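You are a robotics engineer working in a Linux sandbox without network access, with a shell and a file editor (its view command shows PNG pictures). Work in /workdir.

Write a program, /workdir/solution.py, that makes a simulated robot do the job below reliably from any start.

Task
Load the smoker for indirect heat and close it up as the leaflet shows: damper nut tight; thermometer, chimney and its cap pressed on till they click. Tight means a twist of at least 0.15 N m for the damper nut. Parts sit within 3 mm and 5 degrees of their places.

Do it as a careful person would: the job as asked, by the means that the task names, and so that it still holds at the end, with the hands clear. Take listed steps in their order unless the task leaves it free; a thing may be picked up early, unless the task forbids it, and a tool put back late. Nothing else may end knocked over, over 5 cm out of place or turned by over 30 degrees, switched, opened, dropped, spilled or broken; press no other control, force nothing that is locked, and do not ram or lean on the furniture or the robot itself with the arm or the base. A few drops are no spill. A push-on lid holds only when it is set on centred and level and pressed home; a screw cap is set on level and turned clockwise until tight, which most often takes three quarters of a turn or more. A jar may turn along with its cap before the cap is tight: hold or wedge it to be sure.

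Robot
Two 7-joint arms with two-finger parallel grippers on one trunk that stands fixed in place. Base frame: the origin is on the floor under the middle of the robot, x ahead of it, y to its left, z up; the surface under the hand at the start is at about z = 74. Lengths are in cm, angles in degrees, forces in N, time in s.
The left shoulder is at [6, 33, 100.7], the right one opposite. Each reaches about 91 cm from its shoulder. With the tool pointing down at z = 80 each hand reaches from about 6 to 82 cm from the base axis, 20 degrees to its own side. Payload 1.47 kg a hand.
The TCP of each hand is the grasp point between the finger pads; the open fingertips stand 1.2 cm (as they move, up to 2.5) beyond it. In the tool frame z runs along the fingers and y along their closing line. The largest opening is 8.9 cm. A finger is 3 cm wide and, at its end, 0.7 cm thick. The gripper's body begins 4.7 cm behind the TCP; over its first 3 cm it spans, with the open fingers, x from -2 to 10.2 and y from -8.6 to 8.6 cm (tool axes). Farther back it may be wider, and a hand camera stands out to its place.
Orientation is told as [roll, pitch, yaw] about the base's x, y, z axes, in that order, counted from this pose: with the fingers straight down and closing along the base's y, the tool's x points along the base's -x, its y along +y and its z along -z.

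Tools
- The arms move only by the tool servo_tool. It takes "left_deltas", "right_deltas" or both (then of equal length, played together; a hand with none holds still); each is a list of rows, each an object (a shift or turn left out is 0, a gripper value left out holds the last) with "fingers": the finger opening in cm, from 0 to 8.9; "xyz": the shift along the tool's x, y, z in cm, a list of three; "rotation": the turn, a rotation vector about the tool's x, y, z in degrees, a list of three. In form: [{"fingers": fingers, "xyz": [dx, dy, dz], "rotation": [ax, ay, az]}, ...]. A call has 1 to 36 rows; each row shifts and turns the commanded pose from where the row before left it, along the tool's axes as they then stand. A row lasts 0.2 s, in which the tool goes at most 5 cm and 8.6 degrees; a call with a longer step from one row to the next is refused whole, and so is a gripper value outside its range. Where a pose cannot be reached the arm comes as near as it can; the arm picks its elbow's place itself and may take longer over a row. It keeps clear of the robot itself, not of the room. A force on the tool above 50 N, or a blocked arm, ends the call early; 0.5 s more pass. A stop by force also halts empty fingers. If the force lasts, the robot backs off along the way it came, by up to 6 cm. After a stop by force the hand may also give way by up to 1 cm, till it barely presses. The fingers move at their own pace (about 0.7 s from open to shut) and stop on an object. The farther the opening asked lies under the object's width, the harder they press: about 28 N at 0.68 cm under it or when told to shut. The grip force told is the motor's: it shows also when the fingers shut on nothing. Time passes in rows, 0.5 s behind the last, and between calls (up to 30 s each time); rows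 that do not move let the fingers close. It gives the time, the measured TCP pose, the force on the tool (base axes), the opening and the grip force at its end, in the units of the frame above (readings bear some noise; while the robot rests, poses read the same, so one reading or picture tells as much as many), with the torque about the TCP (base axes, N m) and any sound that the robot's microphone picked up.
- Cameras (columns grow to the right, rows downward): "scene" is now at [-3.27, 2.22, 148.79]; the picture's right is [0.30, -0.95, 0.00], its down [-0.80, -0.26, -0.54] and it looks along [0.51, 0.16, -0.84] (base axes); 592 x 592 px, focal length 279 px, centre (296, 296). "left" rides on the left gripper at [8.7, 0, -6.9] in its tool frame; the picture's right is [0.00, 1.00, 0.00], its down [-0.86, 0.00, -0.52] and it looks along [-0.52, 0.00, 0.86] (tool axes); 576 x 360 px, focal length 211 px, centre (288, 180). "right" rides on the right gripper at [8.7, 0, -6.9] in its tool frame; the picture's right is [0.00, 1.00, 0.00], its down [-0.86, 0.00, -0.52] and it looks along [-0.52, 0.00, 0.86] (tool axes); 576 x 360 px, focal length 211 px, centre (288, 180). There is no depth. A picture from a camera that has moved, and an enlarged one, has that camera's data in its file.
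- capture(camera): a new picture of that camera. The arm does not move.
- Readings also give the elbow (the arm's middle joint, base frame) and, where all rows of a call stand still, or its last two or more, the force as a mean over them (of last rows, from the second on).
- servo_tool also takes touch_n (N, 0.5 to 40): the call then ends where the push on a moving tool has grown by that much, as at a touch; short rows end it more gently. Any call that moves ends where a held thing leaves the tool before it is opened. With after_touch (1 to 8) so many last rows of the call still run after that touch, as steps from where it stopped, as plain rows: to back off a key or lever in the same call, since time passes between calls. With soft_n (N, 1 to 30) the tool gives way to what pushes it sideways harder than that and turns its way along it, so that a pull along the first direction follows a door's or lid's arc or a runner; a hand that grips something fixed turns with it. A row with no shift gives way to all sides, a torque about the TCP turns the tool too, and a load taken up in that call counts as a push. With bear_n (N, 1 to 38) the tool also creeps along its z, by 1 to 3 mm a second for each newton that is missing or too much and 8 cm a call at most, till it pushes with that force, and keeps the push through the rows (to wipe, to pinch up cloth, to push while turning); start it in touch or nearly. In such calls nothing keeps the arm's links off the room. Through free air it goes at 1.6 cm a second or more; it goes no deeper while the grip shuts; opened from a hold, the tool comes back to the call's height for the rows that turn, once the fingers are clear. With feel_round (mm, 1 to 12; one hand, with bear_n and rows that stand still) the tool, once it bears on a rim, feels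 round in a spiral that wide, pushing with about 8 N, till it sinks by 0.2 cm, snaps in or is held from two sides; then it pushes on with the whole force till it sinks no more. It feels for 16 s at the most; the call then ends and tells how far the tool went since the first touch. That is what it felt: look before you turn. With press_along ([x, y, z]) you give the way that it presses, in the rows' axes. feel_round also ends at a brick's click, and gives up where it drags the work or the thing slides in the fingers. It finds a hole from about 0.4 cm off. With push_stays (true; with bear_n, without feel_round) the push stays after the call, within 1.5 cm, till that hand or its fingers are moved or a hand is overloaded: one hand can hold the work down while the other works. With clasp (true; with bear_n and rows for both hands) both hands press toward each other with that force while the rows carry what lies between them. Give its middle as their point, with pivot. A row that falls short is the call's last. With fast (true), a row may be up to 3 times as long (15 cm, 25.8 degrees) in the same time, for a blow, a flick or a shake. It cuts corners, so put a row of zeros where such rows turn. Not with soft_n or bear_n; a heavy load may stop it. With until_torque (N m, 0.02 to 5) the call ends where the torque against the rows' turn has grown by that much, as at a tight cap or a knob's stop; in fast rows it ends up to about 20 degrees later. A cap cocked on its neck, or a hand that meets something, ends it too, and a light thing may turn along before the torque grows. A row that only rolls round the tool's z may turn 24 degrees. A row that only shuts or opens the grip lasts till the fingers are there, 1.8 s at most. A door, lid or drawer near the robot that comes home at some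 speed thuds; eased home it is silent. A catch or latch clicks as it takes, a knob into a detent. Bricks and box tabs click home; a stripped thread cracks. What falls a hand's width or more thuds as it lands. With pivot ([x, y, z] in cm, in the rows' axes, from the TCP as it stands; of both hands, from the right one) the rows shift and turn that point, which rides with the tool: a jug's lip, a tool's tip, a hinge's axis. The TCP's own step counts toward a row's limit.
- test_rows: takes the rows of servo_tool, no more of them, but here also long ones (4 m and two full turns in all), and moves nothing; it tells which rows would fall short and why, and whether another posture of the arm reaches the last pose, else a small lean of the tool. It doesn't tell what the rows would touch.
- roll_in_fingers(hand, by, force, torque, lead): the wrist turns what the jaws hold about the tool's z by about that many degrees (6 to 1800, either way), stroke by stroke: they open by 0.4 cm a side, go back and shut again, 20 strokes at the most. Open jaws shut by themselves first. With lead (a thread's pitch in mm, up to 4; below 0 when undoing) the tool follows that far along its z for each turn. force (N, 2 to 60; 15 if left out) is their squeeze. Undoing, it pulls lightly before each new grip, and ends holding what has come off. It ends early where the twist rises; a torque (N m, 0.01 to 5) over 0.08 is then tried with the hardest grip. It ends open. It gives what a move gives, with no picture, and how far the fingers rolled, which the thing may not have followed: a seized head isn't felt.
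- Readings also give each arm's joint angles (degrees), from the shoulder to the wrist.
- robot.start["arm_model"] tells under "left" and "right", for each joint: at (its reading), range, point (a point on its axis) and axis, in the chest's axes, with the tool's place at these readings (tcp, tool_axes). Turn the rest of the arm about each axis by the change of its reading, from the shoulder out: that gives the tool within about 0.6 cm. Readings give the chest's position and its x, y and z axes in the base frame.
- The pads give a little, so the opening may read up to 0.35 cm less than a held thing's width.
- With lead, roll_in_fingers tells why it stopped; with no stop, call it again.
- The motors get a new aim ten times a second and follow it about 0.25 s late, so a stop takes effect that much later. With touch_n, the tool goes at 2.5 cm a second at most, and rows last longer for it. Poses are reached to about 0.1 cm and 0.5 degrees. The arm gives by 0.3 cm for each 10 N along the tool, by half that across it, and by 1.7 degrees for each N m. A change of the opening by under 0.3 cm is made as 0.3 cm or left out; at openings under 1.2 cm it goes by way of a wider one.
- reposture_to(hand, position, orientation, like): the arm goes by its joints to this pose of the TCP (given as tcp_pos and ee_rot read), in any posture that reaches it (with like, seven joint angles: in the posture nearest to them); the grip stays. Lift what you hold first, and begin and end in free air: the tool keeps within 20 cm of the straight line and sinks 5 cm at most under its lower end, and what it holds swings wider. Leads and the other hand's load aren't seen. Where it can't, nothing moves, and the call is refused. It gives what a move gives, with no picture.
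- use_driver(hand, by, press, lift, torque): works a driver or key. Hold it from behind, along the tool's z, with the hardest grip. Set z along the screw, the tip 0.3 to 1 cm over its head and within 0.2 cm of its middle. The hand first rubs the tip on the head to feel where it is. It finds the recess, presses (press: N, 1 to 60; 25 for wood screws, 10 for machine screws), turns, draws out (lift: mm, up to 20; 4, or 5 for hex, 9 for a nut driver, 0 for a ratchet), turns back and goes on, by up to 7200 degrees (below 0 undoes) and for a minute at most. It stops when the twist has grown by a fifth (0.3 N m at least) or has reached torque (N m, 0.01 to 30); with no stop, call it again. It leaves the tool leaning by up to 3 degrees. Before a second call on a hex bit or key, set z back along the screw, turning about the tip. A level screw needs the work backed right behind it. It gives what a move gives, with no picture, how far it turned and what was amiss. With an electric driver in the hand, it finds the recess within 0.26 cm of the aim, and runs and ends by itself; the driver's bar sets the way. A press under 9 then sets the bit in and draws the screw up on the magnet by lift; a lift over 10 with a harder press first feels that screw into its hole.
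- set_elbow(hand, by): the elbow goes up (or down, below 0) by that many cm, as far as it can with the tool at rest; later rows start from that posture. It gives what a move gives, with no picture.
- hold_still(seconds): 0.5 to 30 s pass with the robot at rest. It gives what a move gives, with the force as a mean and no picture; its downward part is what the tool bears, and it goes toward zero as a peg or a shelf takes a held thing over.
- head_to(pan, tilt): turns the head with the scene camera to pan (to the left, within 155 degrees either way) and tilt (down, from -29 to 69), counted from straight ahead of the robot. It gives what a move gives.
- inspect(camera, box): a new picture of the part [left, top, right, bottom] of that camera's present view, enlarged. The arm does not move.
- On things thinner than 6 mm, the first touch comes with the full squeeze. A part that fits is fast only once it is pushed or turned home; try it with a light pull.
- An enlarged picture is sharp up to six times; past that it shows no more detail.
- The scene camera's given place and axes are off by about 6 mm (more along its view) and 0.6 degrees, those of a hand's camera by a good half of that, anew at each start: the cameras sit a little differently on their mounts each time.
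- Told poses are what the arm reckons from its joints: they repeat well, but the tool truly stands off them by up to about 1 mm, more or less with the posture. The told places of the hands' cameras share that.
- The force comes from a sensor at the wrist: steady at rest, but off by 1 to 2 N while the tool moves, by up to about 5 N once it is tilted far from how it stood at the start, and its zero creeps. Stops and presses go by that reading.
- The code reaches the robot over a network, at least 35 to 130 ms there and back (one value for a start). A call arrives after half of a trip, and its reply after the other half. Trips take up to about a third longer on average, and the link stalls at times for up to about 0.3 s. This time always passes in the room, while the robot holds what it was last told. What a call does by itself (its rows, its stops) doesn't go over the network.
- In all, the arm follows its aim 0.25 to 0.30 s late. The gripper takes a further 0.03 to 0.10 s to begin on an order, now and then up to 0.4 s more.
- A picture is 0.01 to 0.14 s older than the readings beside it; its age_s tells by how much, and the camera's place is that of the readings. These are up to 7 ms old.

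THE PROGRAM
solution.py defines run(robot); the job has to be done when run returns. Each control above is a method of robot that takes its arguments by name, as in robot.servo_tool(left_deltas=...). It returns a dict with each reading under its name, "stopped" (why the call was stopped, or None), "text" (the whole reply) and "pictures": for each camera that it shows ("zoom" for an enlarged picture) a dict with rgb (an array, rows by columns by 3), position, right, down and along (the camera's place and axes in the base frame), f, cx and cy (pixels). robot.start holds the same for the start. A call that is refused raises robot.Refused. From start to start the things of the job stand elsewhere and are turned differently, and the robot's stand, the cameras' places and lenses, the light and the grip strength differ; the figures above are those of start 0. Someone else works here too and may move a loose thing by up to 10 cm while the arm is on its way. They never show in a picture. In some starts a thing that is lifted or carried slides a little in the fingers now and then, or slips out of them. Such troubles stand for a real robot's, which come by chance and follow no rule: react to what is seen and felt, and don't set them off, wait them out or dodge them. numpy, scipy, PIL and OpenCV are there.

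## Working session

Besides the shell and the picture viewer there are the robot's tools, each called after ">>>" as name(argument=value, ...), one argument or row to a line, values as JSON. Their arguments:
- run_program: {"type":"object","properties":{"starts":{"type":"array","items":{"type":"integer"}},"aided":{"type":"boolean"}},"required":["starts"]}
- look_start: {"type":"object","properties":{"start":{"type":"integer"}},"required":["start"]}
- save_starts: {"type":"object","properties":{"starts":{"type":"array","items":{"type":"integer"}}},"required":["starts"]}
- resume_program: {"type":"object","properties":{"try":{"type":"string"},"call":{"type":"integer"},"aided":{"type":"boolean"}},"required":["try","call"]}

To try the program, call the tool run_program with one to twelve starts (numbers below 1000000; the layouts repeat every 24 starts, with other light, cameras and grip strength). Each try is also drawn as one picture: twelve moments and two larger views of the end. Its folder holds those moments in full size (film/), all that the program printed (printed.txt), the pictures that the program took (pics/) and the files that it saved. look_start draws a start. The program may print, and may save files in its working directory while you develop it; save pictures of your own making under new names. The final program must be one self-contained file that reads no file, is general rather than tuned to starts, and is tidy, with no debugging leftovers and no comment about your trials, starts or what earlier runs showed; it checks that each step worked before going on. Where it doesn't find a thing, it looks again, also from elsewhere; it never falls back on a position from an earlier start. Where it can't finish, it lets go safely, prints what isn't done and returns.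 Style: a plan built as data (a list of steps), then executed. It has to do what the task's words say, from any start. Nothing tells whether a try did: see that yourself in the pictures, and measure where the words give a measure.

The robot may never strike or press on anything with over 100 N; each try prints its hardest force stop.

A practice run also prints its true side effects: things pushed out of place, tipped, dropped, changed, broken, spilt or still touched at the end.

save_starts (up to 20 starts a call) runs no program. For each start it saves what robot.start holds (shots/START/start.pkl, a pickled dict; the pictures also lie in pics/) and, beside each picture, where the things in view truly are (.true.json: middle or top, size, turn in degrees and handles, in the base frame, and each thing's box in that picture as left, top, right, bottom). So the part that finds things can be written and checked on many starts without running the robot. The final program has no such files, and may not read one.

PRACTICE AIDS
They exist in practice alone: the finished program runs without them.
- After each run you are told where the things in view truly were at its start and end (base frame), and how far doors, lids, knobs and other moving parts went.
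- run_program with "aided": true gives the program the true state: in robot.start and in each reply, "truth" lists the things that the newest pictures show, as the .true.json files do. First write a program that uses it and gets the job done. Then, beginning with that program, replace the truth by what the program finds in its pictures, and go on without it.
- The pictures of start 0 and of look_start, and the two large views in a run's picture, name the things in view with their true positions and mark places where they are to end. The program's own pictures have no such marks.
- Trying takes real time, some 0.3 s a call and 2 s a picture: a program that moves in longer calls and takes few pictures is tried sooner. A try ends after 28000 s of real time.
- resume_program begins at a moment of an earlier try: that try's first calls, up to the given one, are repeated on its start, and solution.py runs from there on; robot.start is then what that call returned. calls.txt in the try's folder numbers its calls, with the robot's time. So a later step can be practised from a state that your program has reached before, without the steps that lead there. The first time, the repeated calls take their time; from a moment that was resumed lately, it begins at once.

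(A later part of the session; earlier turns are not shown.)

```bash
cd /workdir && cat dev/fit.py dev/geo.py dev/m_lid.py dev/m_box.py dev/m_rest.py
```

```text
from geo import *
from scipy.ndimage import gaussian_filter1d
def box(x0,x1,y0,y1,z0,z1): return np.array([[x,y,z] for x in(x0,x1) for y in(y0,y1) for z in(z0,z1)],float)
def rect(hx,hy,z,cx=0,cy=0): return np.array([[cx+a*hx,cy+b*hy,z] for a in(-1,1) for b in(-1,1)],float)
def lathe(prof,x=0,y=0,n=32,ph=0):
    a=np.arange(n)*2*np.pi/n+np.radians(ph)
    return np.vstack([np.c_[x+r*np.cos(a),y+r*np.sin(a),np.full(n,z)] for r,z in prof])
def cyl(r,z0,z1,x=0,y=0,n=32,ph=0): return lathe([(r,z0),(r,z1)],x,y,n,ph)
def dot(r,z,x=0,y=0): return lathe([(r,z),(r*.5,z-.01)],x,y,24)
class Shape:
    def __init__(s,solids,spacing=.4,crease=38):
        s.V=np.vstack(solids); s.planes=[]; rows=[]; off=0
        for k,v in enumerate(solids):
            h=ConvexHull(v); eq=h.equations
            s.planes.append(eq[np.unique(np.round(eq,4),axis=0,return_index=True)[1]])
            for i,(tri,nb) in enumerate(zip(h.simplices,h.neighbors)):
                for c in range(3):
                    j=nb[c]; cos=eq[i,:3]@eq[j,:3]
                    if j<i or cos>.99995: continue
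                    a,b=np.delete(tri,c); n=max(1,round(np.linalg.norm(v[a]-v[b])/spacing))
                    for q in range(n): rows.append([a+off,b+off,(q+.5)/n,*eq[i,:3],*eq[j,:3],cos<np.cos(np.radians(crease)),k])
            off+=len(v)
        r=np.array(rows); s.ia=r[:,0].astype(int); s.ib=r[:,1].astype(int); s.fr=r[:,2:3]; s.n1=r[:,3:6]; s.n2=r[:,6:9]; s.sharp=r[:,9]>0; s.sol=r[:,10].astype(int)
        s.P=s.pts(s.V); D=s.V[s.ib]-s.V[s.ia]; s.D=D/np.linalg.norm(D,axis=1,keepdims=True)
    def pts(s,V,idx=slice(None)): return V[s.ia[idx]]*(1-s.fr[idx])+V[s.ib[idx]]*s.fr[idx]
    def hides(s,P,eye,eps=.02):
        out=np.zeros(len(P),bool)
        for pl in s.planes:
            a=P@pl[:,:3].T+pl[:,3]+eps; b=pl[:,:3]@eye+pl[:,3]+eps
            with np.errstate(all='ignore'): t=a/(a-b)
            lo=np.where(a>0,np.where(b>=0,9,t),0).max(1); hi=np.where((a<=0)&(b>0),t,1).min(1)
            out|=lo<hi
        return out
    def visible(s,eye):
        v=eye-s.P; f1=(v*s.n1).sum(1)>0; f2=(v*s.n2).sum(1)>0
        idx=np.flatnonzero((f1!=f2)|(s.sharp&f1&f2))
        return idx[~s.hides(s.P[idx],eye)]
def match(v,P,D,T,reach,sig=1.0):
    uv=v.proj(P,T); t=v.proj(P+.01*D,T)-uv; t/=np.linalg.norm(t,axis=1,keepdims=True)+1e-9; n=np.c_[-t[:,1],t[:,0]]
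    L=int(reach+4); s=np.arange(-L,L+.1,.5)
    G=(uv[:,None,None]+s[None,:,None,None]*n[:,None,None]+np.array([-2,-1,0,1,2.])[None,None,:,None]*t[:,None,None]).astype(np.float32).reshape(len(P),-1,2)
    prof=cv2.remap(np.sqrt(v.img)*16,G[...,0],G[...,1],cv2.INTER_LINEAR,borderMode=cv2.BORDER_REPLICATE).reshape(len(P),len(s),5,3).mean(2)
    g=np.linalg.norm(gaussian_filter1d(prof,2*sig,axis=1,order=1),axis=2)*2
    pk=np.zeros_like(g,bool); pk[:,1:-1]=(g[:,1:-1]>g[:,:-2])&(g[:,1:-1]>=g[:,2:])
    sc=pk*g/(g+4)*np.exp(-.5*(s/(reach*.6))**2)*(abs(s)<=reach)
    i=np.clip(sc.argmax(1),1,len(s)-2); k=np.arange(len(P))
    a,b,c=g[k,i-1],g[k,i],g[k,i+1]; o=s[i]+.5*np.clip(.5*(a-c)/(a-2*b+c-1e-9),-1,1)
    H,W=v.rgb.shape[:2]; ins=(uv[:,0]>3)&(uv[:,0]<W-4)&(uv[:,1]>3)&(uv[:,1]<H-4)
    return uv+o[:,None]*n,n,(sc.max(1)>0)*b**2/(b**2+9)*ins,ins
def solve(items,par,free,deltas,reaches=(.5,.3,.2,.12,.08,.06),prior=None,per_view=0,verbose=True):
    """items: [(model(par)->solids, pose(par)->T, views, spacing)]; par: dict; camera deltas are par['L0'..'L5'] / 'R0'.."""
    par=dict(par); free=list(free)
    for h in 'LR':
        for i in range(6): par.setdefault(f'{h}{i}',deltas[h][i])
    def camT(v,p):
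        T=v.told@twist([p[v.hand[0].upper()+str(i)] for i in range(6)])
        if v.key+'0' in p: T=T@twist([p[v.key+str(i)] for i in range(6)])
        return T
    for _,_,vs,_ in items:
        for v in vs:
            v.key='v'+str(np.round(v.told[:3,3],0))
            if per_view and v.key+'0' not in par:
                for i in range(6): par[v.key+str(i)]=0.; free.append(v.key+str(i))
    for reach in reaches:
        obs=[]
        for m,(mod,po,vs,sp) in enumerate(items):
            S=Shape(mod(par),sp); T=po(par)
            for v in vs:
                C=camT(v,par); idx=S.visible(ap(inv(T),C[:3,3])); P=ap(T,S.P[idx]); z=ap(inv(C),P)[:,2]
                q,n,w,ins=match(v,P,S.D[idx]@T[:3,:3].T,C,max(reach*v.f/np.median(z),1.5)); k=w>.1
                if k.any(): obs.append((m,S,v,idx[k],q[k],n[k],w[k],z[k]/v.f))
        def res(p):
            Vs=[np.vstack(it[0](p)) for it in items]; Ts=[it[1](p) for it in items]
            return np.concatenate([((v.proj(ap(Ts[m],S.pts(Vs[m],idx)),camT(v,p))-q)*n).sum(1)*sc for m,S,v,idx,q,n,w,sc in obs])
        W=np.concatenate([o[6] for o in obs]); r0=res(par)
        J=np.stack([(res({**par,k:par[k]+.002})-r0)/.002 for k in free],1)
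        x=np.zeros(len(free)); lam=np.array([1/per_view**2*.02**2*20*(1 if k[-1] in '012' else .3) if k.startswith('v[') else 0 for k in free]); cur=np.array([par[k] for k in free])
        for it in range(8):
            r=r0+J@x; w=W/(1+(r/(reach*.3))**2)**2
            x=-np.linalg.solve(J.T@(J*w[:,None])+np.diag(lam+.02),J.T@(w*r0)+lam*cur)
        for k,d in zip(free,x): par[k]+=d
    if verbose: print('n',len(r),'med',np.median(abs(r)).round(4),' '.join(f'{k}={par[k]:.2f}' for k in free if not k.startswith('v[')))
    for _,_,vs,_ in items:
        for v in vs: v.T=camT(v,par)
    return par
def overlay(v,shapes,gamma=.6,scale=1,crop=None):
    im=cv2.resize((255*(v.rgb/255.)**gamma).astype(np.uint8),None,fx=scale,fy=scale,interpolation=cv2.INTER_CUBIC); allp=[]
    for S,T in shapes:
        idx=S.visible(ap(inv(T),v.T[:3,3])); uv=(v.proj(ap(T,S.P[idx]))+.5)*scale-.5; allp.append(uv)
        for u in uv:
            if abs(u).max()<5000: cv2.circle(im,tuple(np.round(u*16).astype(int)),10,(0,255,0),-1,cv2.LINE_AA,4)
    if crop:
        uv=np.vstack(allp); a=np.maximum(uv.min(0)-crop,0).astype(int); b=(uv.max(0)+crop).astype(int); im=im[a[1]:b[1],a[0]:b[0]]
    return im
def tri(views,uvs):
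    A=np.zeros((3,3)); b=np.zeros(3)
    for v,uv in zip(views,uvs):
        d=v.ray(uv); d/=np.linalg.norm(d); M=np.eye(3)-np.outer(d,d); A+=M; b+=M@v.T[:3,3]
    return np.linalg.solve(A,b)
import numpy as np, cv2, pickle
from scipy.spatial import ConvexHull
from scipy.spatial.transform import Rotation as Rot
from PIL import Image, ImageDraw
R0=np.diag([-1.,1,-1])
def rpy(r,p,y): return Rot.from_euler('xyz',[r,p,y],degrees=True).as_matrix()@R0
def pose(xyz=(0,0,0),yaw=0,R=None):
    T=np.eye(4); T[:3,3]=xyz; T[:3,:3]=Rot.from_euler('z',yaw,degrees=True).as_matrix() if R is None else R; return T
def twist(v):
    return pose(v[:3],R=Rot.from_rotvec(v[3:6],degrees=True).as_matrix())
def ap(T,P): return np.asarray(P)@T[:3,:3].T+T[:3,3]
inv=np.linalg.inv
class V:
    def __init__(s,f,delta=None):
        d=pickle.load(open(f,'rb')) if isinstance(f,str) else f
        s.d=d; s.rgb=d['rgb']; s.f=d['f']; s.c=np.array([d['cx'],d['cy']])-.5
        R=Rot.from_matrix(np.array([d['right'],d['down'],d['along']]).T).as_matrix()
        s.told=pose(d['position'],R=R); s.T=s.told if delta is None else s.told@twist(delta); s.name=f if isinstance(f,str) else ''
        s.hand=None
        for h,(t,e,w) in d.get('tcp',{}).items():
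            if np.linalg.norm(np.array(t)-d['position'])<12: s.hand=h; s.tool=pose(t,R=rpy(*e)); s.width=w
        s.img=s.rgb.astype(np.float32)
    def proj(s,P,T=None):
        Q=ap(inv(s.T if T is None else T),P); return s.f*Q[...,:2]/Q[...,2:]+s.c
    def ray(s,uv):
        uv=np.asarray(uv,float); d=np.concatenate([(uv-s.c)/s.f,np.ones(uv.shape[:-1]+(1,))],-1); return d@s.T[:3,:3].T
    def onz(s,uv,z):
        d=s.ray(uv); return s.T[:3,3]+d*((z-s.T[2,3])/d[...,2:])
    def ortho(s,T,xr,yr,ppc):
        """picture on the z=0 plane of frame T: x to the right, y up"""
        x=np.arange(xr[0],xr[1],1/ppc); y=np.arange(yr[1],yr[0],-1/ppc)
        P=np.stack([*np.meshgrid(x,y),np.zeros((len(y),len(x)))],-1)
        uv=s.proj(ap(T,P)).astype(np.float32)
        return cv2.remap(s.rgb,uv[...,0],uv[...,1],cv2.INTER_CUBIC)
def ruled(im,xr,yr,ppc,gamma=.7,step=1):
    im=Image.fromarray((255*(im/255.)**gamma).astype(np.uint8)).convert('RGBA'); o=Image.new('RGBA',im.size); D=ImageDraw.Draw(o)
    for x in np.arange(np.ceil(xr[0]/step)*step,xr[1],step):
        u=(x-xr[0])*ppc; D.line([(u,0),(u,im.height)],fill=(0,255,255,50)); D.text((u+1,0),f'{x:g}',fill=(255,255,0,255))
    for y in np.arange(np.ceil(yr[0]/step)*step,yr[1],step):
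        v=(yr[1]-y)*ppc; D.line([(0,v),(im.width,v)],fill=(0,255,255,50)); D.text((0,v),f'{y:g}',fill=(255,255,0,255))
    return Image.alpha_composite(im,o).convert('RGB')
def sheet(ims,cols,out='/tmp/m.png'):
    ims=[Image.fromarray(i) if isinstance(i,np.ndarray) else i for i in ims]
    rows=[ims[i:i+cols] for i in range(0,len(ims),cols)]
    W=Image.new('RGB',(max(sum(i.width+2 for i in r) for r in rows),sum(max(i.height for i in r)+2 for r in rows))); y=0
    for r in rows:
        x=0
        for i in r: W.paste(i,(x,y)); x+=i.width+2
        y+=max(i.height for i in r)+2
    W.save(out)
from fit import *
import glob,json
d='runs/008_start0/'
def lid(p):
    H=p['H']
    S=[np.vstack([rect(p['bx'],p['by'],0),rect(p['bx'],p['by'],p['sk']),rect(p['tx'],p['ty'],H)])]
    S+=[dot(p['hr'],H+.03,p['sx']+a*p['hd'],b*p['hd']) for a,b in((1,0),(-1,0),(0,1),(0,-1))]
    S+=[lathe([(p['sr'],H),(p['sr'],H+p['sh']-.08),(p['sr']-.08,H+p['sh'])],p['sx'],0,16)]
    S+=[lathe([(p['kr'],H),(p['kr'],H+p['kh']-.06),(p['kr']-.06,H+p['kh'])],p['kx'],p['ky']),dot(p['ki'],H+p['kh']+.03,p['kx'],p['ky'])]
    S+=[lathe([(p['cr'],H),(p['cr'],H+p['ch']-.15),(p['cr2'],H+p['ch'])],p['cx'],p['cy']),dot(p['ci'],H+p['ch']+.03,p['cx'],p['cy'])]
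    S+=[box(-p['gx'],p['gx'],-p['gy'],p['gy'],p['g0'],p['g1'])]
    return S
lv=[V(f) for f in sorted(glob.glob(d+'Ll*z.pkl'))]
par=dict(sk=.6,x=52.2,y=44.9,yaw=-93,z=74,H=6.4,bx=13.5,by=9,tx=12.3,ty=7.8,hr=.55,sx=-7.5,hd=1.6,sr=.3,sh=2.2,kr=.9,kh=2.2,kx=6.5,ky=-4,ki=.35,cr=1.65,cr2=1.5,ch=1.4,cx=8.6,cy=4,ci=1.35,gx=.9,gy=5,g0=8.8,g1=10.4)
po=lambda p:pose([p['x'],p['y'],p['z']],p['yaw'])
D={'L':[0]*6,'R':[0]*6}
if __name__=='__main__':
    par=solve([(lid,po,lv,.3)],par,['x','y','yaw','H','tx','ty']+[f'L{i}' for i in range(6)],D,(.6,.5,.4,.3))
    fr=[k for k in par if k not in('z','bx','by') and not k.startswith('R')]
    par=solve([(lid,po,lv,.3)],par,fr,D)
    par=solve([(lid,po,lv,.3)],par,fr+['bx','by'],D,(.1,.06,.05),per_view=.06)
    for k in par:
        if k.startswith('v[') and k.endswith('0'): print(k,[round(par[k[:-1]+str(i)],3) for i in range(3)])
    S=Shape(lid(par),.3)
    sheet([overlay(v,[(S,po(par))]) for v in lv if any(n in v.name for n in('Ll4z','Ll4s','Ll4c','Ll4t','Ll0z','Ll2z'))],3)
from fit import *
import glob,json
import m_lid
d='runs/008_start0/'
def ringwall(prof):
    """four mitred walls from (half x, half y, z) corners of the cross-section"""
    out=[]
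    for s in(1,-1):
        out.append(np.array([[s*a,t*b,z] for a,b,z in prof for t in(1,-1)]))
        out.append(np.array([[t*a,s*b,z] for a,b,z in prof for t in(1,-1)]))
    return out
def fbox(p):
    W=lambda o,z:(p['ox']-o,p['oy']-o,z)
    S=ringwall([W(0,p['l0']),W(0,p['top']),W(p['t1'],p['top']),W(p['t2'],p['l1']),W(p['t2'],p['l0'])])
    S+=ringwall([W(p['w0'],p['b0']),W(p['w0'],p['wt']),W(p['w1'],p['wt']),W(p['w1'],p['b0'])])
    ix,iy=p['ox']-p['w1'],p['oy']-p['w1']
    S+=[box(-ix,ix,-iy,iy,p['b0'],p['fl'])]
    for s in(1,-1):
        S+=[box(-p['rx'],p['rx'],s*p['ry'],s*iy,p['r0'],p['r1'])]
        for t in(1,-1):
            S+=[np.array([[t*x+p['gc'],s*y,z] for y in(p['gy'],iy) for x,z in((p['g0'],p['fl']),(p['g1'],p['fl']),(p['g1'],p['gt']),(p['g2'],p['gt']),(p['g0'],p['gm']))])]
    S+=[cyl(p['Rr'],p['R0_'],p['R1_'],p['Rx'],0),dot(p['Ri'],p['R1_']+.03,p['Rx'],0)]
    return S
bv=[V(f) for f in sorted(glob.glob(d+'[LR]b*z.pkl'))+[d+'Rr0z.pkl']]
bv+=[V('runs/006_start0/ring_bz.pkl'),V('runs/005_start0/ring_az.pkl')]
par=dict(X=50.6,Y=12.95,Yaw=-90,ox=14.05,oy=9.55,top=12.3,l0=10.7,l1=11.8,t1=.2,t2=.45,w0=.55,w1=.82,wt=11.3,b0=2.8,fl=3.2,rx=13.2,ry=8.1,r0=9.1,r1=9.4,gc=0,gy=7.3,g0=.2,g1=.6,g2=.45,gt=8.7,gm=8.1,Rr=2.5,Ri=2.1,R0_=6.4,R1_=7,Rx=16.2)
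po=lambda p:pose([p['X'],p['Y'],74],p['Yaw'])
D={'L':[.02,-.08,0,-.05,.07,.2],'R':[0]*6}
if __name__=='__main__':
    cam=[h+str(i) for h in'LR' for i in range(6)]
    par=solve([(fbox,po,bv,.4)],par,['X','Y','Yaw']+cam,D,(.5,.4,.3,.2))
    S=Shape(fbox(par),.25)
    sheet([overlay(v,[(S,po(par))],.45) for v in bv if any(n in v.name for n in('Lb2c3','Lb0c1','Lb4g1','Lb2g0','Rb2z','ring_b','ring_a','Rb0z','Lb6c2'))],3)
from fit import *
from m_box import ringwall
import glob
d='runs/008_start0/'; d5='runs/005_start0/'; d6='runs/006_start0/'
D={'L':[.13,.02,-.04,.02,-.12,.43],'R':[.14,.08,-.11,.07,-.13,.62]}
G=lambda *p:[V(f) for q in p for f in sorted(glob.glob(q+'z.pkl'))]
po=lambda p:pose([p['x'],p['y'],p['z']],p['yaw'])@twist([0,0,0,p.get('rx',0),p.get('ry',0),0])
def rrect(hx,hy,r,z):
    a=np.radians(np.arange(0,91,15)); return np.vstack([np.c_[sx*(hx-r+r*np.cos(a)),sy*(hy-r+r*np.sin(a)),a*0+z] for sx in(1,-1) for sy in(1,-1)])
def sup(a,b,c,e1,e2,n=24):
    f=lambda t,e:np.sign(t)*abs(t)**e; u=np.arange(n)*2*np.pi/n; P=[]
    for v in np.radians([-80,-60,-40,-20,0,20,40,60,80]): P.append(np.c_[a*f(np.cos(v),e1)*f(np.cos(u),e2),b*f(np.cos(v),e1)*f(np.sin(u),e2),u*0+c+c*f(np.sin(v),e1)])
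    return np.vstack(P)
def basket(p):
    S=ringwall([(5.4-o,7.75-o,z) for o in(0,p['w']) for z in(0,p['h'])])+[box(-5.3,5.3,-7.6,7.6,0,p['fl'])]
    S+=[box(-p['d'],p['d'],-7.5,7.5,0,p['h2'])]+[box(-5.2,5.2,s*p['dy']-p['d'],s*p['dy']+p['d'],0,p['h2']) for s in(1,-1)]
    return S+[box(-p['tx'],p['tx'],-p['ty'],p['ty'],1,p['th'])]
def pan(p): return [np.vstack([rrect(p['a'],p['b'],p['r'],p['h']),rrect(p['a0'],p['b0'],p['r0'],0)]),np.vstack([rrect(p['a']-p['w'],p['b']-p['w'],p['r']-p['w'],p['h']+.03),rrect(2,2,1,p['h'])])]
def baffle(p): return [box(-p['t'],p['t'],-p['b'],p['b'],p['z0'],p['h']),box(-p['fx'],p['fx'],-p['fy'],p['fy'],0,p['fz'])]
def rod(a,b,r):
    a,b=np.array(a,float),np.array(b,float); u=(b-a)/np.linalg.norm(b-a); e=np.cross(u,[0,0,1] if abs(u[2])<.9 else [1,0,0]); e/=np.linalg.norm(e); t=np.arange(12)*np.pi/6
    c=r*(np.outer(np.cos(t),e)+np.outer(np.sin(t),np.cross(u,e))); return np.vstack([a+c,b+c])
def grate(p):
    S=[rod([i*p['s'],-p['y1'],p['z1']],[i*p['s'],p['y1'],p['z1']],p['r1']) for i in range(-9,10)]
    S+=[rod([-p['a'],s*p['b'],p['z2']],[p['a'],s*p['b'],p['z2']],p['r2']) for s in(1,-1)]
    return S+[rod([0,-p['hy']+.7,p['hz']],[0,p['hy']-.7,p['hz']],p['hr'])]+[rod([0,s*p['hy'],.3],[0,s*p['hy'],p['hz']-.7],p['hr']) for s in(1,-1)]
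M={
'basket':(basket,dict(x=30.15,y=60.4,z=74,yaw=-84.3,w=.3,h=2.2,fl=.3,d=.15,h2=1.8,dy=2.53,tx=.15,ty=1.8,th=6),G(d+'Lk?',d5+'bas_*'),.3,()),
'briq':(lambda p:[sup(p['a'],p['a'],p['c'],p['e1'],p['e2'])],dict(x=29.25,y=33.8,z=74,yaw=15,a=2.1,c=1.4,e1=.6,e2=.5),G(d+'Lq?',d5+'briq_*'),.3,()),
'stick':(lambda p:[box(-p['a'],p['a'],-p['b'],p['b'],0,p['h'])],dict(x=29.85,y=8.1,z=74,yaw=1,a=1.15,b=4.45,h=2.35),G(d+'Rs?'),.3,()),
'meat':(lambda p:[sup(p['a'],p['b'],p['c'],p['e1'],p['e2'])],dict(x=29.05,y=-7.7,z=74,yaw=11,a=2.85,b=6,c=2,e1=.7,e2=.6),G(d+'Rm?',d5+'baf_*'),.3,()),
'baffle':(baffle,dict(x=36.25,y=-7.3,z=74,yaw=4,t=.13,b=8,z0=0,h=6.4,fx=1.3,fy=4.5,fz=.3),G(d+'Rf?',d5+'baf_*'),.3,('z0',)),
'pan':(pan,dict(x=32.95,y=-25.1,z=74,yaw=-1,a=5.4,b=7.75,r=1.2,h=4.2,a0=5,b0=7.3,r0=1,w=.15),G(d+'Rp?',d5+'pan_*'),.3,()),
'grate':(grate,dict(x=49.35,y=-21.7,z=74,yaw=-89,s=1.42,y1=8.3,z1=.25,r1=.15,a=13,b=8.35,z2=.2,r2=.2,hy=3,hz=3.5,hr=.3),G(d+'Rgg?',d+'Rgh?',d5+'grate_*'),.6,('y1',)),
'cup':(lambda p:[cyl(p['r'],0,p['h']),cyl(p['R'],p['a'],p['b']),dot(p['ri'],p['h']+.03)],dict(x=64.75,y=14.3,z=74,yaw=0,r=2,h=4.5,R=2.4,a=2.2,b=2.5,ri=1.85),G(d+'Lu?',d5+'far_a',d+'Lb2g0',d+'Lb4g0'),.3,('yaw',)),
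'damper':(lambda p:[cyl(p['r'],0,p['h'],n=12,ph=p['ph'])]+[dot(p['hr'],p['h']+.03,a*p['hd'],b*p['hd']) for a,b in((1,0),(-1,0),(0,1),(0,-1))]+[dot(p['ri'],p['h']+.03)],dict(x=75.85,y=-7.5,z=74,yaw=-65,r=2.6,h=.8,ph=0,hr=.55,hd=1.6,ri=.38),G(d+'Rd0',d6+'dam_?'),.3,()),
'nut':(lambda p:[cyl(p['r'],p['a'],p['h']),cyl(p['r0'],0,p['a']),dot(p['ri'],p['h']+.03)],dict(x=75.85,y=8.6,z=74,yaw=0,r=1.25,h=1.6,a=.4,r0=.8,ri=.3),G(d+'[LR]n?',d6+'cap_b'),.3,('yaw',)),
'thermo':(lambda p:[cyl(p['r'],p['a'],p['b']),cyl(p['R'],p['b'],p['h']),cyl(p['rs'],0,p['a'],n=12),dot(p['ri'],p['h']+.03)],dict(x=67.35,y=-22.8,z=74,yaw=0,r=1.9,a=1.7,b=2.85,R=2,h=3.05,rs=.25,ri=1.8),G(d6+'th_?',d5+'rack_*'),.3,('yaw',)),
'cap':(lambda p:[cyl(p['r0'],0,p['a']),cyl(p['r1'],p['a'],p['b']),cyl(p['r2'],p['b'],p['c']),lathe([(p['R'],p['c']),(p['R'],p['d']),(p['rt'],p['h'])])],dict(x=65.35,y=-10.8,z=74.8,yaw=0,r0=1.6,a=.8,r1=1.9,b=1.0,r2=1.2,c=1.9,R=2.3,d=2.5,rt=.4,h=3.5),G(d6+'cap_?',d5+'rack_*',d5+'ring_a'),.3,('yaw',)),
'pipe':(lambda p:[cyl(p['r'],-p['h'],p['h']),dot(p['ri'],p['h']+.03),dot(p['ri'],p['h']+.03)*[1,1,-1]],dict(x=75.75,y=44.2,z=75.9,yaw=-37,ry=90,r=1.9,h=2.8,ri=1.65),G(d+'Lp?',d5+'far_b'),.3,('ry',)),
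'board':(lambda p:[box(-p['a'],p['a'],-p['b'],p['b'],0,p['h']),cyl(p['r'],0,p['H'],p['x1']),cyl(p['r2'],0,p['h2'],p['x2'],n=12),cyl(p['r2'],0,p['h2'],p['x3'],n=12)],dict(x=63.75,y=-22.1,z=74,yaw=-94,a=12,b=2.5,h=.8,r=.9,H=3,x1=3,r2=.25,h2=1.8,x2=-3,x3=-9),G(d6+'th_?',d6+'cap_?',d5+'rack_*',d5+'grate_a'),.3,()),
}
if __name__=='__main__':
    import sys; ims=[]
    for n in sys.argv[1:]:
        mod,par,vs,sp,fix=M[n]; print(n,end=' ')
        par=solve([(mod,po,vs,sp)],par,['x','y'],D,(.4,.25),verbose=False)
        par=solve([(mod,po,vs,sp)],par,[k for k in M[n][1] if k not in fix+('z',)],D,(.3,.2,.15,.1,.07),per_view=.04)
        S=Shape(mod(par),.25)
        for v in (vs[0],vs[1],vs[-1]):
            im=overlay(v,[(S,po(par))],.6,1.5,20); s=min(290/max(im.shape[1],1),230/max(im.shape[0],1))
            if im.size: ims.append(cv2.resize(im,None,fx=s,fy=s,interpolation=cv2.INTER_AREA))
    sheet(ims,6)
```

```bash
cd /workdir && cat solution.py && cat dev/base0.py && cat dev/mont.py dev/lg.sh && ls runs/015_start0 && head -c 1500 shots/0/pics/*scene.true.json && cat dev/smalltruth.py
```

```text
import numpy as np, cv2, time, pickle
from PIL import Image
from scipy.spatial.transform import Rotation as Rot
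R0=np.diag([-1.,1,-1])
def rpy(r,p,y): return Rot.from_euler('xyz',[r,p,y],degrees=True).as_matrix()@R0
def Rz(a): return Rot.from_euler('z',a,degrees=True).as_matrix()
def Ry(a): return Rot.from_euler('y',a,degrees=True).as_matrix()
def Rx(a): return Rot.from_euler('x',a,degrees=True).as_matrix()
class B:
    def __init__(s,robot):
        s.r=robot; s.last=robot.start; s.n=0; s.log={}
    def pose(s,h): return np.array(s.last[h+'_tcp_pos'],float), rpy(*s.last[h+'_ee_rot'])
    def rows(s,h,p,R,step=4.,ast=8.,fingers=None):
        p0,Ra=s.pose(h); p=np.array(p,float)
        rv=Rot.from_matrix(Ra.T@R).as_rotvec(degrees=True)
        n=int(max(1,np.ceil(np.linalg.norm(p-p0)/step),np.ceil(np.linalg.norm(rv)/ast)))
        out=[];Rc=Ra
        for i in range(n):
            row={'xyz':(Rc.T@(p-p0)/n).tolist(),'rotation':(rv/n).tolist()}
            if fingers is not None: row['fingers']=fingers
            out.append(row); Rc=Rc@Rot.from_rotvec(rv/n,degrees=True).as_matrix()
        return out
    def servo(s,h,rows,**k):
        s.last=s.r.servo_tool(**{h+'_deltas':rows},**k); return s.last
    def go(s,h,p,R,step=4.,ast=8.,fingers=None,**k):
        rows=s.rows(h,p,R,step,ast,fingers)
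        for i in range(0,len(rows),36): r=s.servo(h,rows[i:i+36],**k)
        q,Rq=s.pose(h)
        print('go',h,np.round(p,2),'err',np.round(q-p,2),np.round(Rot.from_matrix(R.T@Rq).as_rotvec(degrees=True),2),'J',r[h+'_joint angles'],'F',r[h+'_contact_force'],r['stopped'],'t',r['time_s'])
        return r
    def snap(s,cam,name,box=None):
        if box is None: r=s.r.capture(camera=cam); p=r['pictures'][cam]
        else: r=s.r.inspect(camera=cam,box=box); p=r['pictures']['zoom']
        Image.fromarray(p['rgb']).save(name+'.png')
        d={k:v for k,v in p.items()}
        d['truth']=r.get('truth'); d['tcp']={h:(s.last[h+'_tcp_pos'],s.last[h+'_ee_rot'],s.last[h+'_grip_width']) for h in('left','right')}
        pickle.dump(d,open(name+'.pkl','wb'))
        return d
CAMP=np.array([8.7,0,-6.9])
def cam_pose(target,dist,yaw,elev):
    """tool pose whose camera looks at target from dist, heading yaw, elev degrees below the horizon"""
    R=Rz(yaw)@Ry(elev-58.8)@R0
    al=R@np.array([-0.518,0,0.855])
    c=np.array(target,float)-dist*al
    return c-R@CAMP,R
def quiet(b,f='log.txt'):
    import sys; sys.stdout=open(f,'w',buffering=1)
def zoom_on(b,h,pt,half,name):
    d=b.snap(h,name)
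    v=np.array(pt)-d['position']; z=v@d['along']
    u=d['cx']+d['f']*(v@d['right'])/z; w=d['cy']+d['f']*(v@d['down'])/z
    hh=min(max(d['f']*half/z,30),180); hw=hh*1.6
    u=np.clip(u,hw,576-hw); w=np.clip(w,hh,360-hh)
    return b.snap(h,name+'z',[int(u-hw),int(w-hh),int(u+hw),int(w+hh)])
def tipz(w): return np.sqrt(5.5**2-(w/2-.86)**2)-2.96
def P4(xyz,yaw=0,R=None):
    T=np.eye(4); T[:3,3]=xyz; T[:3,:3]=Rz(yaw) if R is None else R; return T
def ap(T,p): return T[:3,:3]@np.array(p,float)+T[:3,3]
BOX=P4([50.56,13.03,74],-90.2)
def still(b,h,n=3,f=None):
    r=b.servo(h,[{} if f is None else {'fingers':f}]*n); return r
def tell(b,h,tag):
    r=b.last; print(tag,'p',r[h+'_tcp_pos'],r[h+'_ee_rot'],'F',r[h+'_contact_force'],r.get(h+'_mean force'),'Tq',r[h+'_ft_torque'],'w',r[h+'_grip_width'],'g',r[h+'_gripper_force'],r['stopped'],'t',r['time_s'],[l for l in r['text'].split('\n') if not l.startswith(('left','right','chest','head','time_s','stopped'))])
def creep(b,h,d,step=.1,**k):
    p,R=b.pose(h); d=np.array(d,float); n=int(np.ceil(np.linalg.norm(d)/step)); n=min(n,36)
    return b.servo(h,[{'xyz':(R.T@d/n).tolist()}]*n,**k)
def mv(b,h,p,R,fingers=None,step=4,**k):
    rows=b.rows(h,p,R,step,8,fingers)
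    for i in range(0,len(rows),36): r=b.servo(h,rows[i:i+36],**k)
    return r
def G(T,at,yaw=0,tx=0,ty=0,w=4):
    """tool pose: finger tips' middle at 'at' (part frame); yaw 0 closes along the part's y"""
    R=Rz(yaw)@R0@Rx(tx)@Ry(ty); return T@P4(np.array(at,float)-R[:,2]*tipz(w),R=R)
def to(b,h,T,up=0,back=0,**k): return mv(b,h,T[:3,3]+[0,0,up]-back*T[:3,2],T[:3,:3],**k)
def truth(b,h,*names):
    r=b.r.capture(camera=h)
    for t in r.get('truth',[]):
        if any(n in t['name'] for n in names): print('   ',t['name'],t['centre'],t['yaw'],t['tilt'])
def grab(b,h,T,wo,wc,up=12):
    to(b,h,T,up=up,fingers=wo); to(b,h,T,up=2); to(b,h,T,step=.5,touch_n=4); tell(b,h,'down')
    b.servo(h,[{'fingers':wc}]); still(b,h,2); tell(b,h,'shut')
def lift(b,h,up):
    p,R=b.pose(h); mv(b,h,p+[0,0,up],R,step=2); still(b,h,3); tell(b,h,'lifted')
def put(b,h,T,wo,up=12,press=.3,touch=2.5):
    to(b,h,T,up=up); to(b,h,T,up=1,step=.5,touch_n=4); tell(b,h,'near'); to(b,h,T,up=-press,step=.1,touch_n=touch); tell(b,h,'set'); print('   off',np.round(b.pose(h)[0]-T[:3,3],2))
    b.servo(h,[{'fingers':wo}]); still(b,h,1); tell(b,h,'open')
def camat(c,yaw,elev):
    R=Rz(yaw)@Ry(elev-58.8)@R0
    return np.array(c,float)-R@CAMP,R
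def turn_to(b,h,p,R,y0,y1,e0,e1,c0,c1):
    n=int(max(1,np.ceil(abs(y1-y0)/60)))
    for i in range(1,n+1):
        t=i/n; q,Rq=camat(np.array(c0)*(1-t)+np.array(c1)*t,y0+(y1-y0)*t,e0+(e1-e0)*t); mv(b,h,q,Rq,step=4.9)
def run(robot):
    b=B(robot); quiet(b)
    pickle.dump({k:v for k,v in robot.start.items()},open('start.pkl','wb'))
    mv(b,'right',[25,-50,112],rpy(0,0,-30))
    for h,s,vs in(('left',1,[(38,52,45),(42,20,90),(70,18,180),(70,48,180)]),('right',-1,[(38,-30,45),(42,0,90),(70,-2,180),(70,-28,180)])):
        y0=0 if s>0 else -30; e0=58.8; p,R=b.pose(h); c0=p+R@CAMP
        for i,(x,y,yaw) in enumerate(vs):
            c=[x,y,113]; turn_to(b,h,None,None,y0,s*yaw,e0,90,c0,c); y0,e0,c0=s*yaw,90,c
            still(b,h,1); q,Rq=camat(c,s*yaw,90)
            print(h,i,np.round(b.pose(h)[0]-q,2),b.last[h+'_joint angles'],b.last['stopped'])
            b.snap(h,f'{h[0]}{i}'); b.snap(h,f'{h[0]}{i}z',[108,55,468,280])
        turn_to(b,h,None,None,y0,s*90,90,58.8,c0,[25,s*45,119])
        print(h,b.last[h+'_joint angles'],b.last[h+'_elbow'])
    robot.head_to(pan=8,tilt=40); b.snap('scene','sc')
import numpy as np, cv2, time, pickle
from PIL import Image
from scipy.spatial.transform import Rotation as Rot
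R0=np.diag([-1.,1,-1])
def rpy(r,p,y): return Rot.from_euler('xyz',[r,p,y],degrees=True).as_matrix()@R0
def Rz(a): return Rot.from_euler('z',a,degrees=True).as_matrix()
def Ry(a): return Rot.from_euler('y',a,degrees=True).as_matrix()
def Rx(a): return Rot.from_euler('x',a,degrees=True).as_matrix()
class B:
    def __init__(s,robot):
        s.r=robot; s.last=robot.start; s.n=0; s.log={}
    def pose(s,h): return np.array(s.last[h+'_tcp_pos'],float), rpy(*s.last[h+'_ee_rot'])
    def rows(s,h,p,R,step=4.,ast=8.,fingers=None):
        p0,Ra=s.pose(h); p=np.array(p,float)
        rv=Rot.from_matrix(Ra.T@R).as_rotvec(degrees=True)
        n=int(max(1,np.ceil(np.linalg.norm(p-p0)/step),np.ceil(np.linalg.norm(rv)/ast)))
        out=[];Rc=Ra
        for i in range(n):
            row={'xyz':(Rc.T@(p-p0)/n).tolist(),'rotation':(rv/n).tolist()}
            if fingers is not None: row['fingers']=fingers
            out.append(row); Rc=Rc@Rot.from_rotvec(rv/n,degrees=True).as_matrix()
        return out
    def servo(s,h,rows,**k):
        s.last=s.r.servo_tool(**{h+'_deltas':rows},**k); return s.last
    def go(s,h,p,R,step=4.,ast=8.,fingers=None,**k):
        rows=s.rows(h,p,R,step,ast,fingers)
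        for i in range(0,len(rows),36): r=s.servo(h,rows[i:i+36],**k)
        q,Rq=s.pose(h)
        print('go',h,np.round(p,2),'err',np.round(q-p,2),np.round(Rot.from_matrix(R.T@Rq).as_rotvec(degrees=True),2),'J',r[h+'_joint angles'],'F',r[h+'_contact_force'],r['stopped'],'t',r['time_s'])
        return r
    def snap(s,cam,name,box=None):
        if box is None: r=s.r.capture(camera=cam); p=r['pictures'][cam]
        else: r=s.r.inspect(camera=cam,box=box); p=r['pictures']['zoom']
        Image.fromarray(p['rgb']).save(name+'.png')
        d={k:v for k,v in p.items()}
        d['truth']=r.get('truth'); d['tcp']={h:(s.last[h+'_tcp_pos'],s.last[h+'_ee_rot'],s.last[h+'_grip_width']) for h in('left','right')}
        pickle.dump(d,open(name+'.pkl','wb'))
        return d
CAMP=np.array([8.7,0,-6.9])
def cam_pose(target,dist,yaw,elev):
    """tool pose whose camera looks at target from dist, heading yaw, elev degrees below the horizon"""
    R=Rz(yaw)@Ry(elev-58.8)@R0
    al=R@np.array([-0.518,0,0.855])
    c=np.array(target,float)-dist*al
    return c-R@CAMP,R
def quiet(b,f='log.txt'):
    import sys; sys.stdout=open(f,'w',buffering=1)
def zoom_on(b,h,pt,half,name):
    d=b.snap(h,name)
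    v=np.array(pt)-d['position']; z=v@d['along']
    u=d['cx']+d['f']*(v@d['right'])/z; w=d['cy']+d['f']*(v@d['down'])/z
    hh=min(max(d['f']*half/z,30),180); hw=hh*1.6
    u=np.clip(u,hw,576-hw); w=np.clip(w,hh,360-hh)
    return b.snap(h,name+'z',[int(u-hw),int(w-hh),int(u+hw),int(w+hh)])
import sys
from PIL import Image, ImageDraw
import numpy as np
def mont(files,out,cols=2,scale=1.0,gamma=1.0):
    ims=[Image.open(f).convert('RGB') for f in files]
    w=max(i.width for i in ims); h=max(i.height for i in ims)
    w=int(w*scale); h=int(h*scale)
    W=Image.new('RGB',(w*cols,h*((len(ims)+cols-1)//cols)))
    for k,(f,im) in enumerate(zip(files,ims)):
        im=im.resize((int(im.width*scale),int(im.height*scale)),Image.LANCZOS)
        if gamma!=1: im=Image.fromarray((255*(np.asarray(im)/255.)**gamma).astype(np.uint8))
        ImageDraw.Draw(im).text((3,3),'/'.join(f.split('/')[-2:])[-34:],fill=(255,255,0))
        W.paste(im,((k%cols)*w,(k//cols)*h))
    W.save(out)
if __name__=='__main__':
    mont(sys.argv[4:],'/tmp/m.png',int(sys.argv[1]),float(sys.argv[2]),float(sys.argv[3]))
sed 's/stopped in row \([0-9]*\).*tool got/STOP\1/' $(ls -d /workdir/runs/* | tail -1)/log.txt | cut -c1-${1:-260}
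calls.txt
film
film.png
l0.pkl
l0.png
l0z.pkl
l0z.png
l1.pkl
l1.png
l1z.pkl
l1z.png
l2.pkl
l2.png
l2z.pkl
l2z.png
l3.pkl
l3.png
l3z.pkl
l3z.png
log.txt
pics
printed.txt
r0.pkl
r0.png
r0z.pkl
r0z.png
r1.pkl
r1.png
r1z.pkl
r1z.png
r2.pkl
r2.png
r2z.pkl
r2z.png
r3.pkl
r3.png
r3z.pkl
r3z.png
sc.pkl
sc.png
solution.py
start.pkl
{"time_s": 0.0, "things": [{"name": "smoker firebox", "centre": [50.5, 10.6, 80.1], "size": [32.8, 19.1, 12.3], "yaw": -90.0, "tilt": 0, "foot_top_z": [74.0, 86.3], "box": [258, 221, 374, 306]}, {"name": "charcoal basket", "centre": [30.1, 60.4, 77.0], "size": [10.8, 15.5, 6.0], "yaw": -84.0, "tilt": 0, "foot_top_z": [74.0, 80.0], "box": [120, 262, 178, 312]}, {"name": "charcoal briquette", "centre": [36.4, 35.7, 75.4], "size": [4.2, 4.2, 2.8], "yaw": -76.0, "tilt": 0, "foot_top_z": [74.0, 76.8], "box": [223, 284, 238, 297]}, {"name": "charcoal briquette", "centre": [29.2, 33.8, 75.4], "size": [4.2, 4.2, 2.8], "yaw": 15.0, "tilt": 0, "foot_top_z": [74.0, 76.8], "box": [218, 304, 234, 318]}, {"name": "charcoal briquette", "centre": [26.5, 27.4, 75.4], "size": [4.2, 4.2, 2.8], "yaw": 84.0, "tilt": 0, "foot_top_z": [74.0, 76.8], "box": [233, 317, 251, 333]}, {"name": "charcoal briquette", "centre": [68.2, 41.5, 75.4], "size": [4.2, 4.2, 2.8], "yaw": -95.0, "tilt": 0, "foot_top_z": [74.0, 76.8], "box": [246, 213, 260, 225]}, {"name": "charcoal briquette", "centre": [36.8, 28.1, 75.4], "size": [4.2, 4.2, 2.8], "yaw": -90.0, "tilt": 0, "foot_top_z": [74.0, 76.8], "box": [245, 288, 262, 303]}, {"name": "charcoal briquette", "centre": [36.6, 18.4, 75.4], "size": [4.2, 4.2, 2.8], "yaw": -114.0, "tilt": 0, "foot_top_z": [74.0, 76.8], "box": [275, 297, 292, 313]}, {"name": "hickory stick", "centre": [29.8, 8.1, 75.2], "size": [2.4, 9.0, 2.4], "yaw": 1.0, "tilt":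 0, "foot_top_z": [74.0, # cup, nut, thermometer, pipe, cap : x,y,z,yaw
S={0:[(64.7,14.3,76.2,72),(75.8,8.6,74.8,-53),(67.3,-22.8,75.5,-116),(75.7,44.2,75.9,53),(65.3,-10.8,76.6,73)],
1:[(80.6,14.4,76.2,-132),(69.8,19.1,74.8,46),(75.4,-14.5,75.5,48),(47.8,36.0,75.9,125),(80.6,-25.4,75.8,-66)],
2:[(72.3,38.8,76.2,120),(75.1,19.9,74.8,22),(73.7,-13.7,75.5,123),(88.0,48.2,75.9,-116),(81.2,-27.2,75.8,130)],
3:[(77.9,39.5,76.2,168),(71.8,-28.9,74.8,-135),(68.9,-21.2,75.2,87),(66.5,2.8,75.9,-78),(80.0,-26.6,75.8,42)],
4:[(70.7,47.9,76.2,4),(57.7,-40.2,75.0,144),(66.5,-38.2,75.5,34),(60.3,40.4,75.9,70),(78.6,-20.5,75.8,34)],
5:[(68.6,38.7,76.2,-6),(70.8,-33.8,74.8,-73),(67.1,-6.1,75.5,-142),(65.0,20.7,75.9,-153),(74.1,-19.3,75.8,131)],
6:[(62.5,28.7,76.2,149),(71.8,-9.5,74.8,134),(58.1,-8.8,76.3,155),(59.3,8.6,75.9,-18),(74.6,-21.6,75.8,33)],
7:[(67.6,30.4,76.2,-171),(61.2,-25.0,75.2,-83),(66.5,-9.6,76.3,16),(75.5,37.1,75.9,-34),(73.5,-7.5,75.8,0)],
8:[(66.6,39.1,76.2,157),(80.2,-7.0,74.8,1),(66.0,-15.5,76.3,34),(69.1,55.3,75.9,24),(79.3,-22.4,75.8,-145)],
9:[(84.0,38.0,76.2,26),(72.2,9.8,74.8,-34),(72.6,-8.7,75.2,-102),(72.9,51.5,75.9,74),(79.7,-29.4,75.8,154)],
10:[(79.0,37.8,76.2,18),(69.5,-2.2,74.8,-160),(74.1,-31.4,75.5,36),(72.6,26.7,75.9,-102),(73.5,-11.8,75.8,-75)],
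11:[(74.3,16.6,76.2,75),(75.0,2.6,74.8,111),(75.8,-32.5,75.5,-2),(85.1,31.8,75.9,-37),(70.5,-39.4,76.2,99)]}
```

View /workdir/start0/pics/000_scene.png

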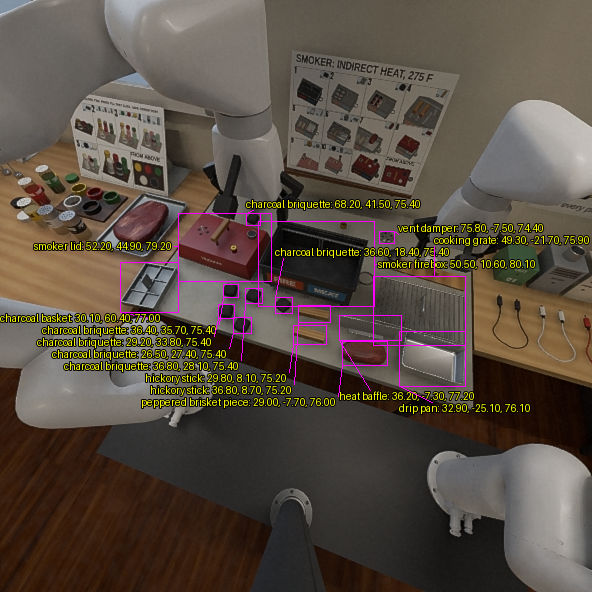

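```bash
cd /workdir && python dev/mont.py 3 0.9 0.8 runs/015_start3/{l0,l1,l2,l3,r0,r1,r2,r3}.png runs/015_start3/r3z.png
```

```text
(no output)
```

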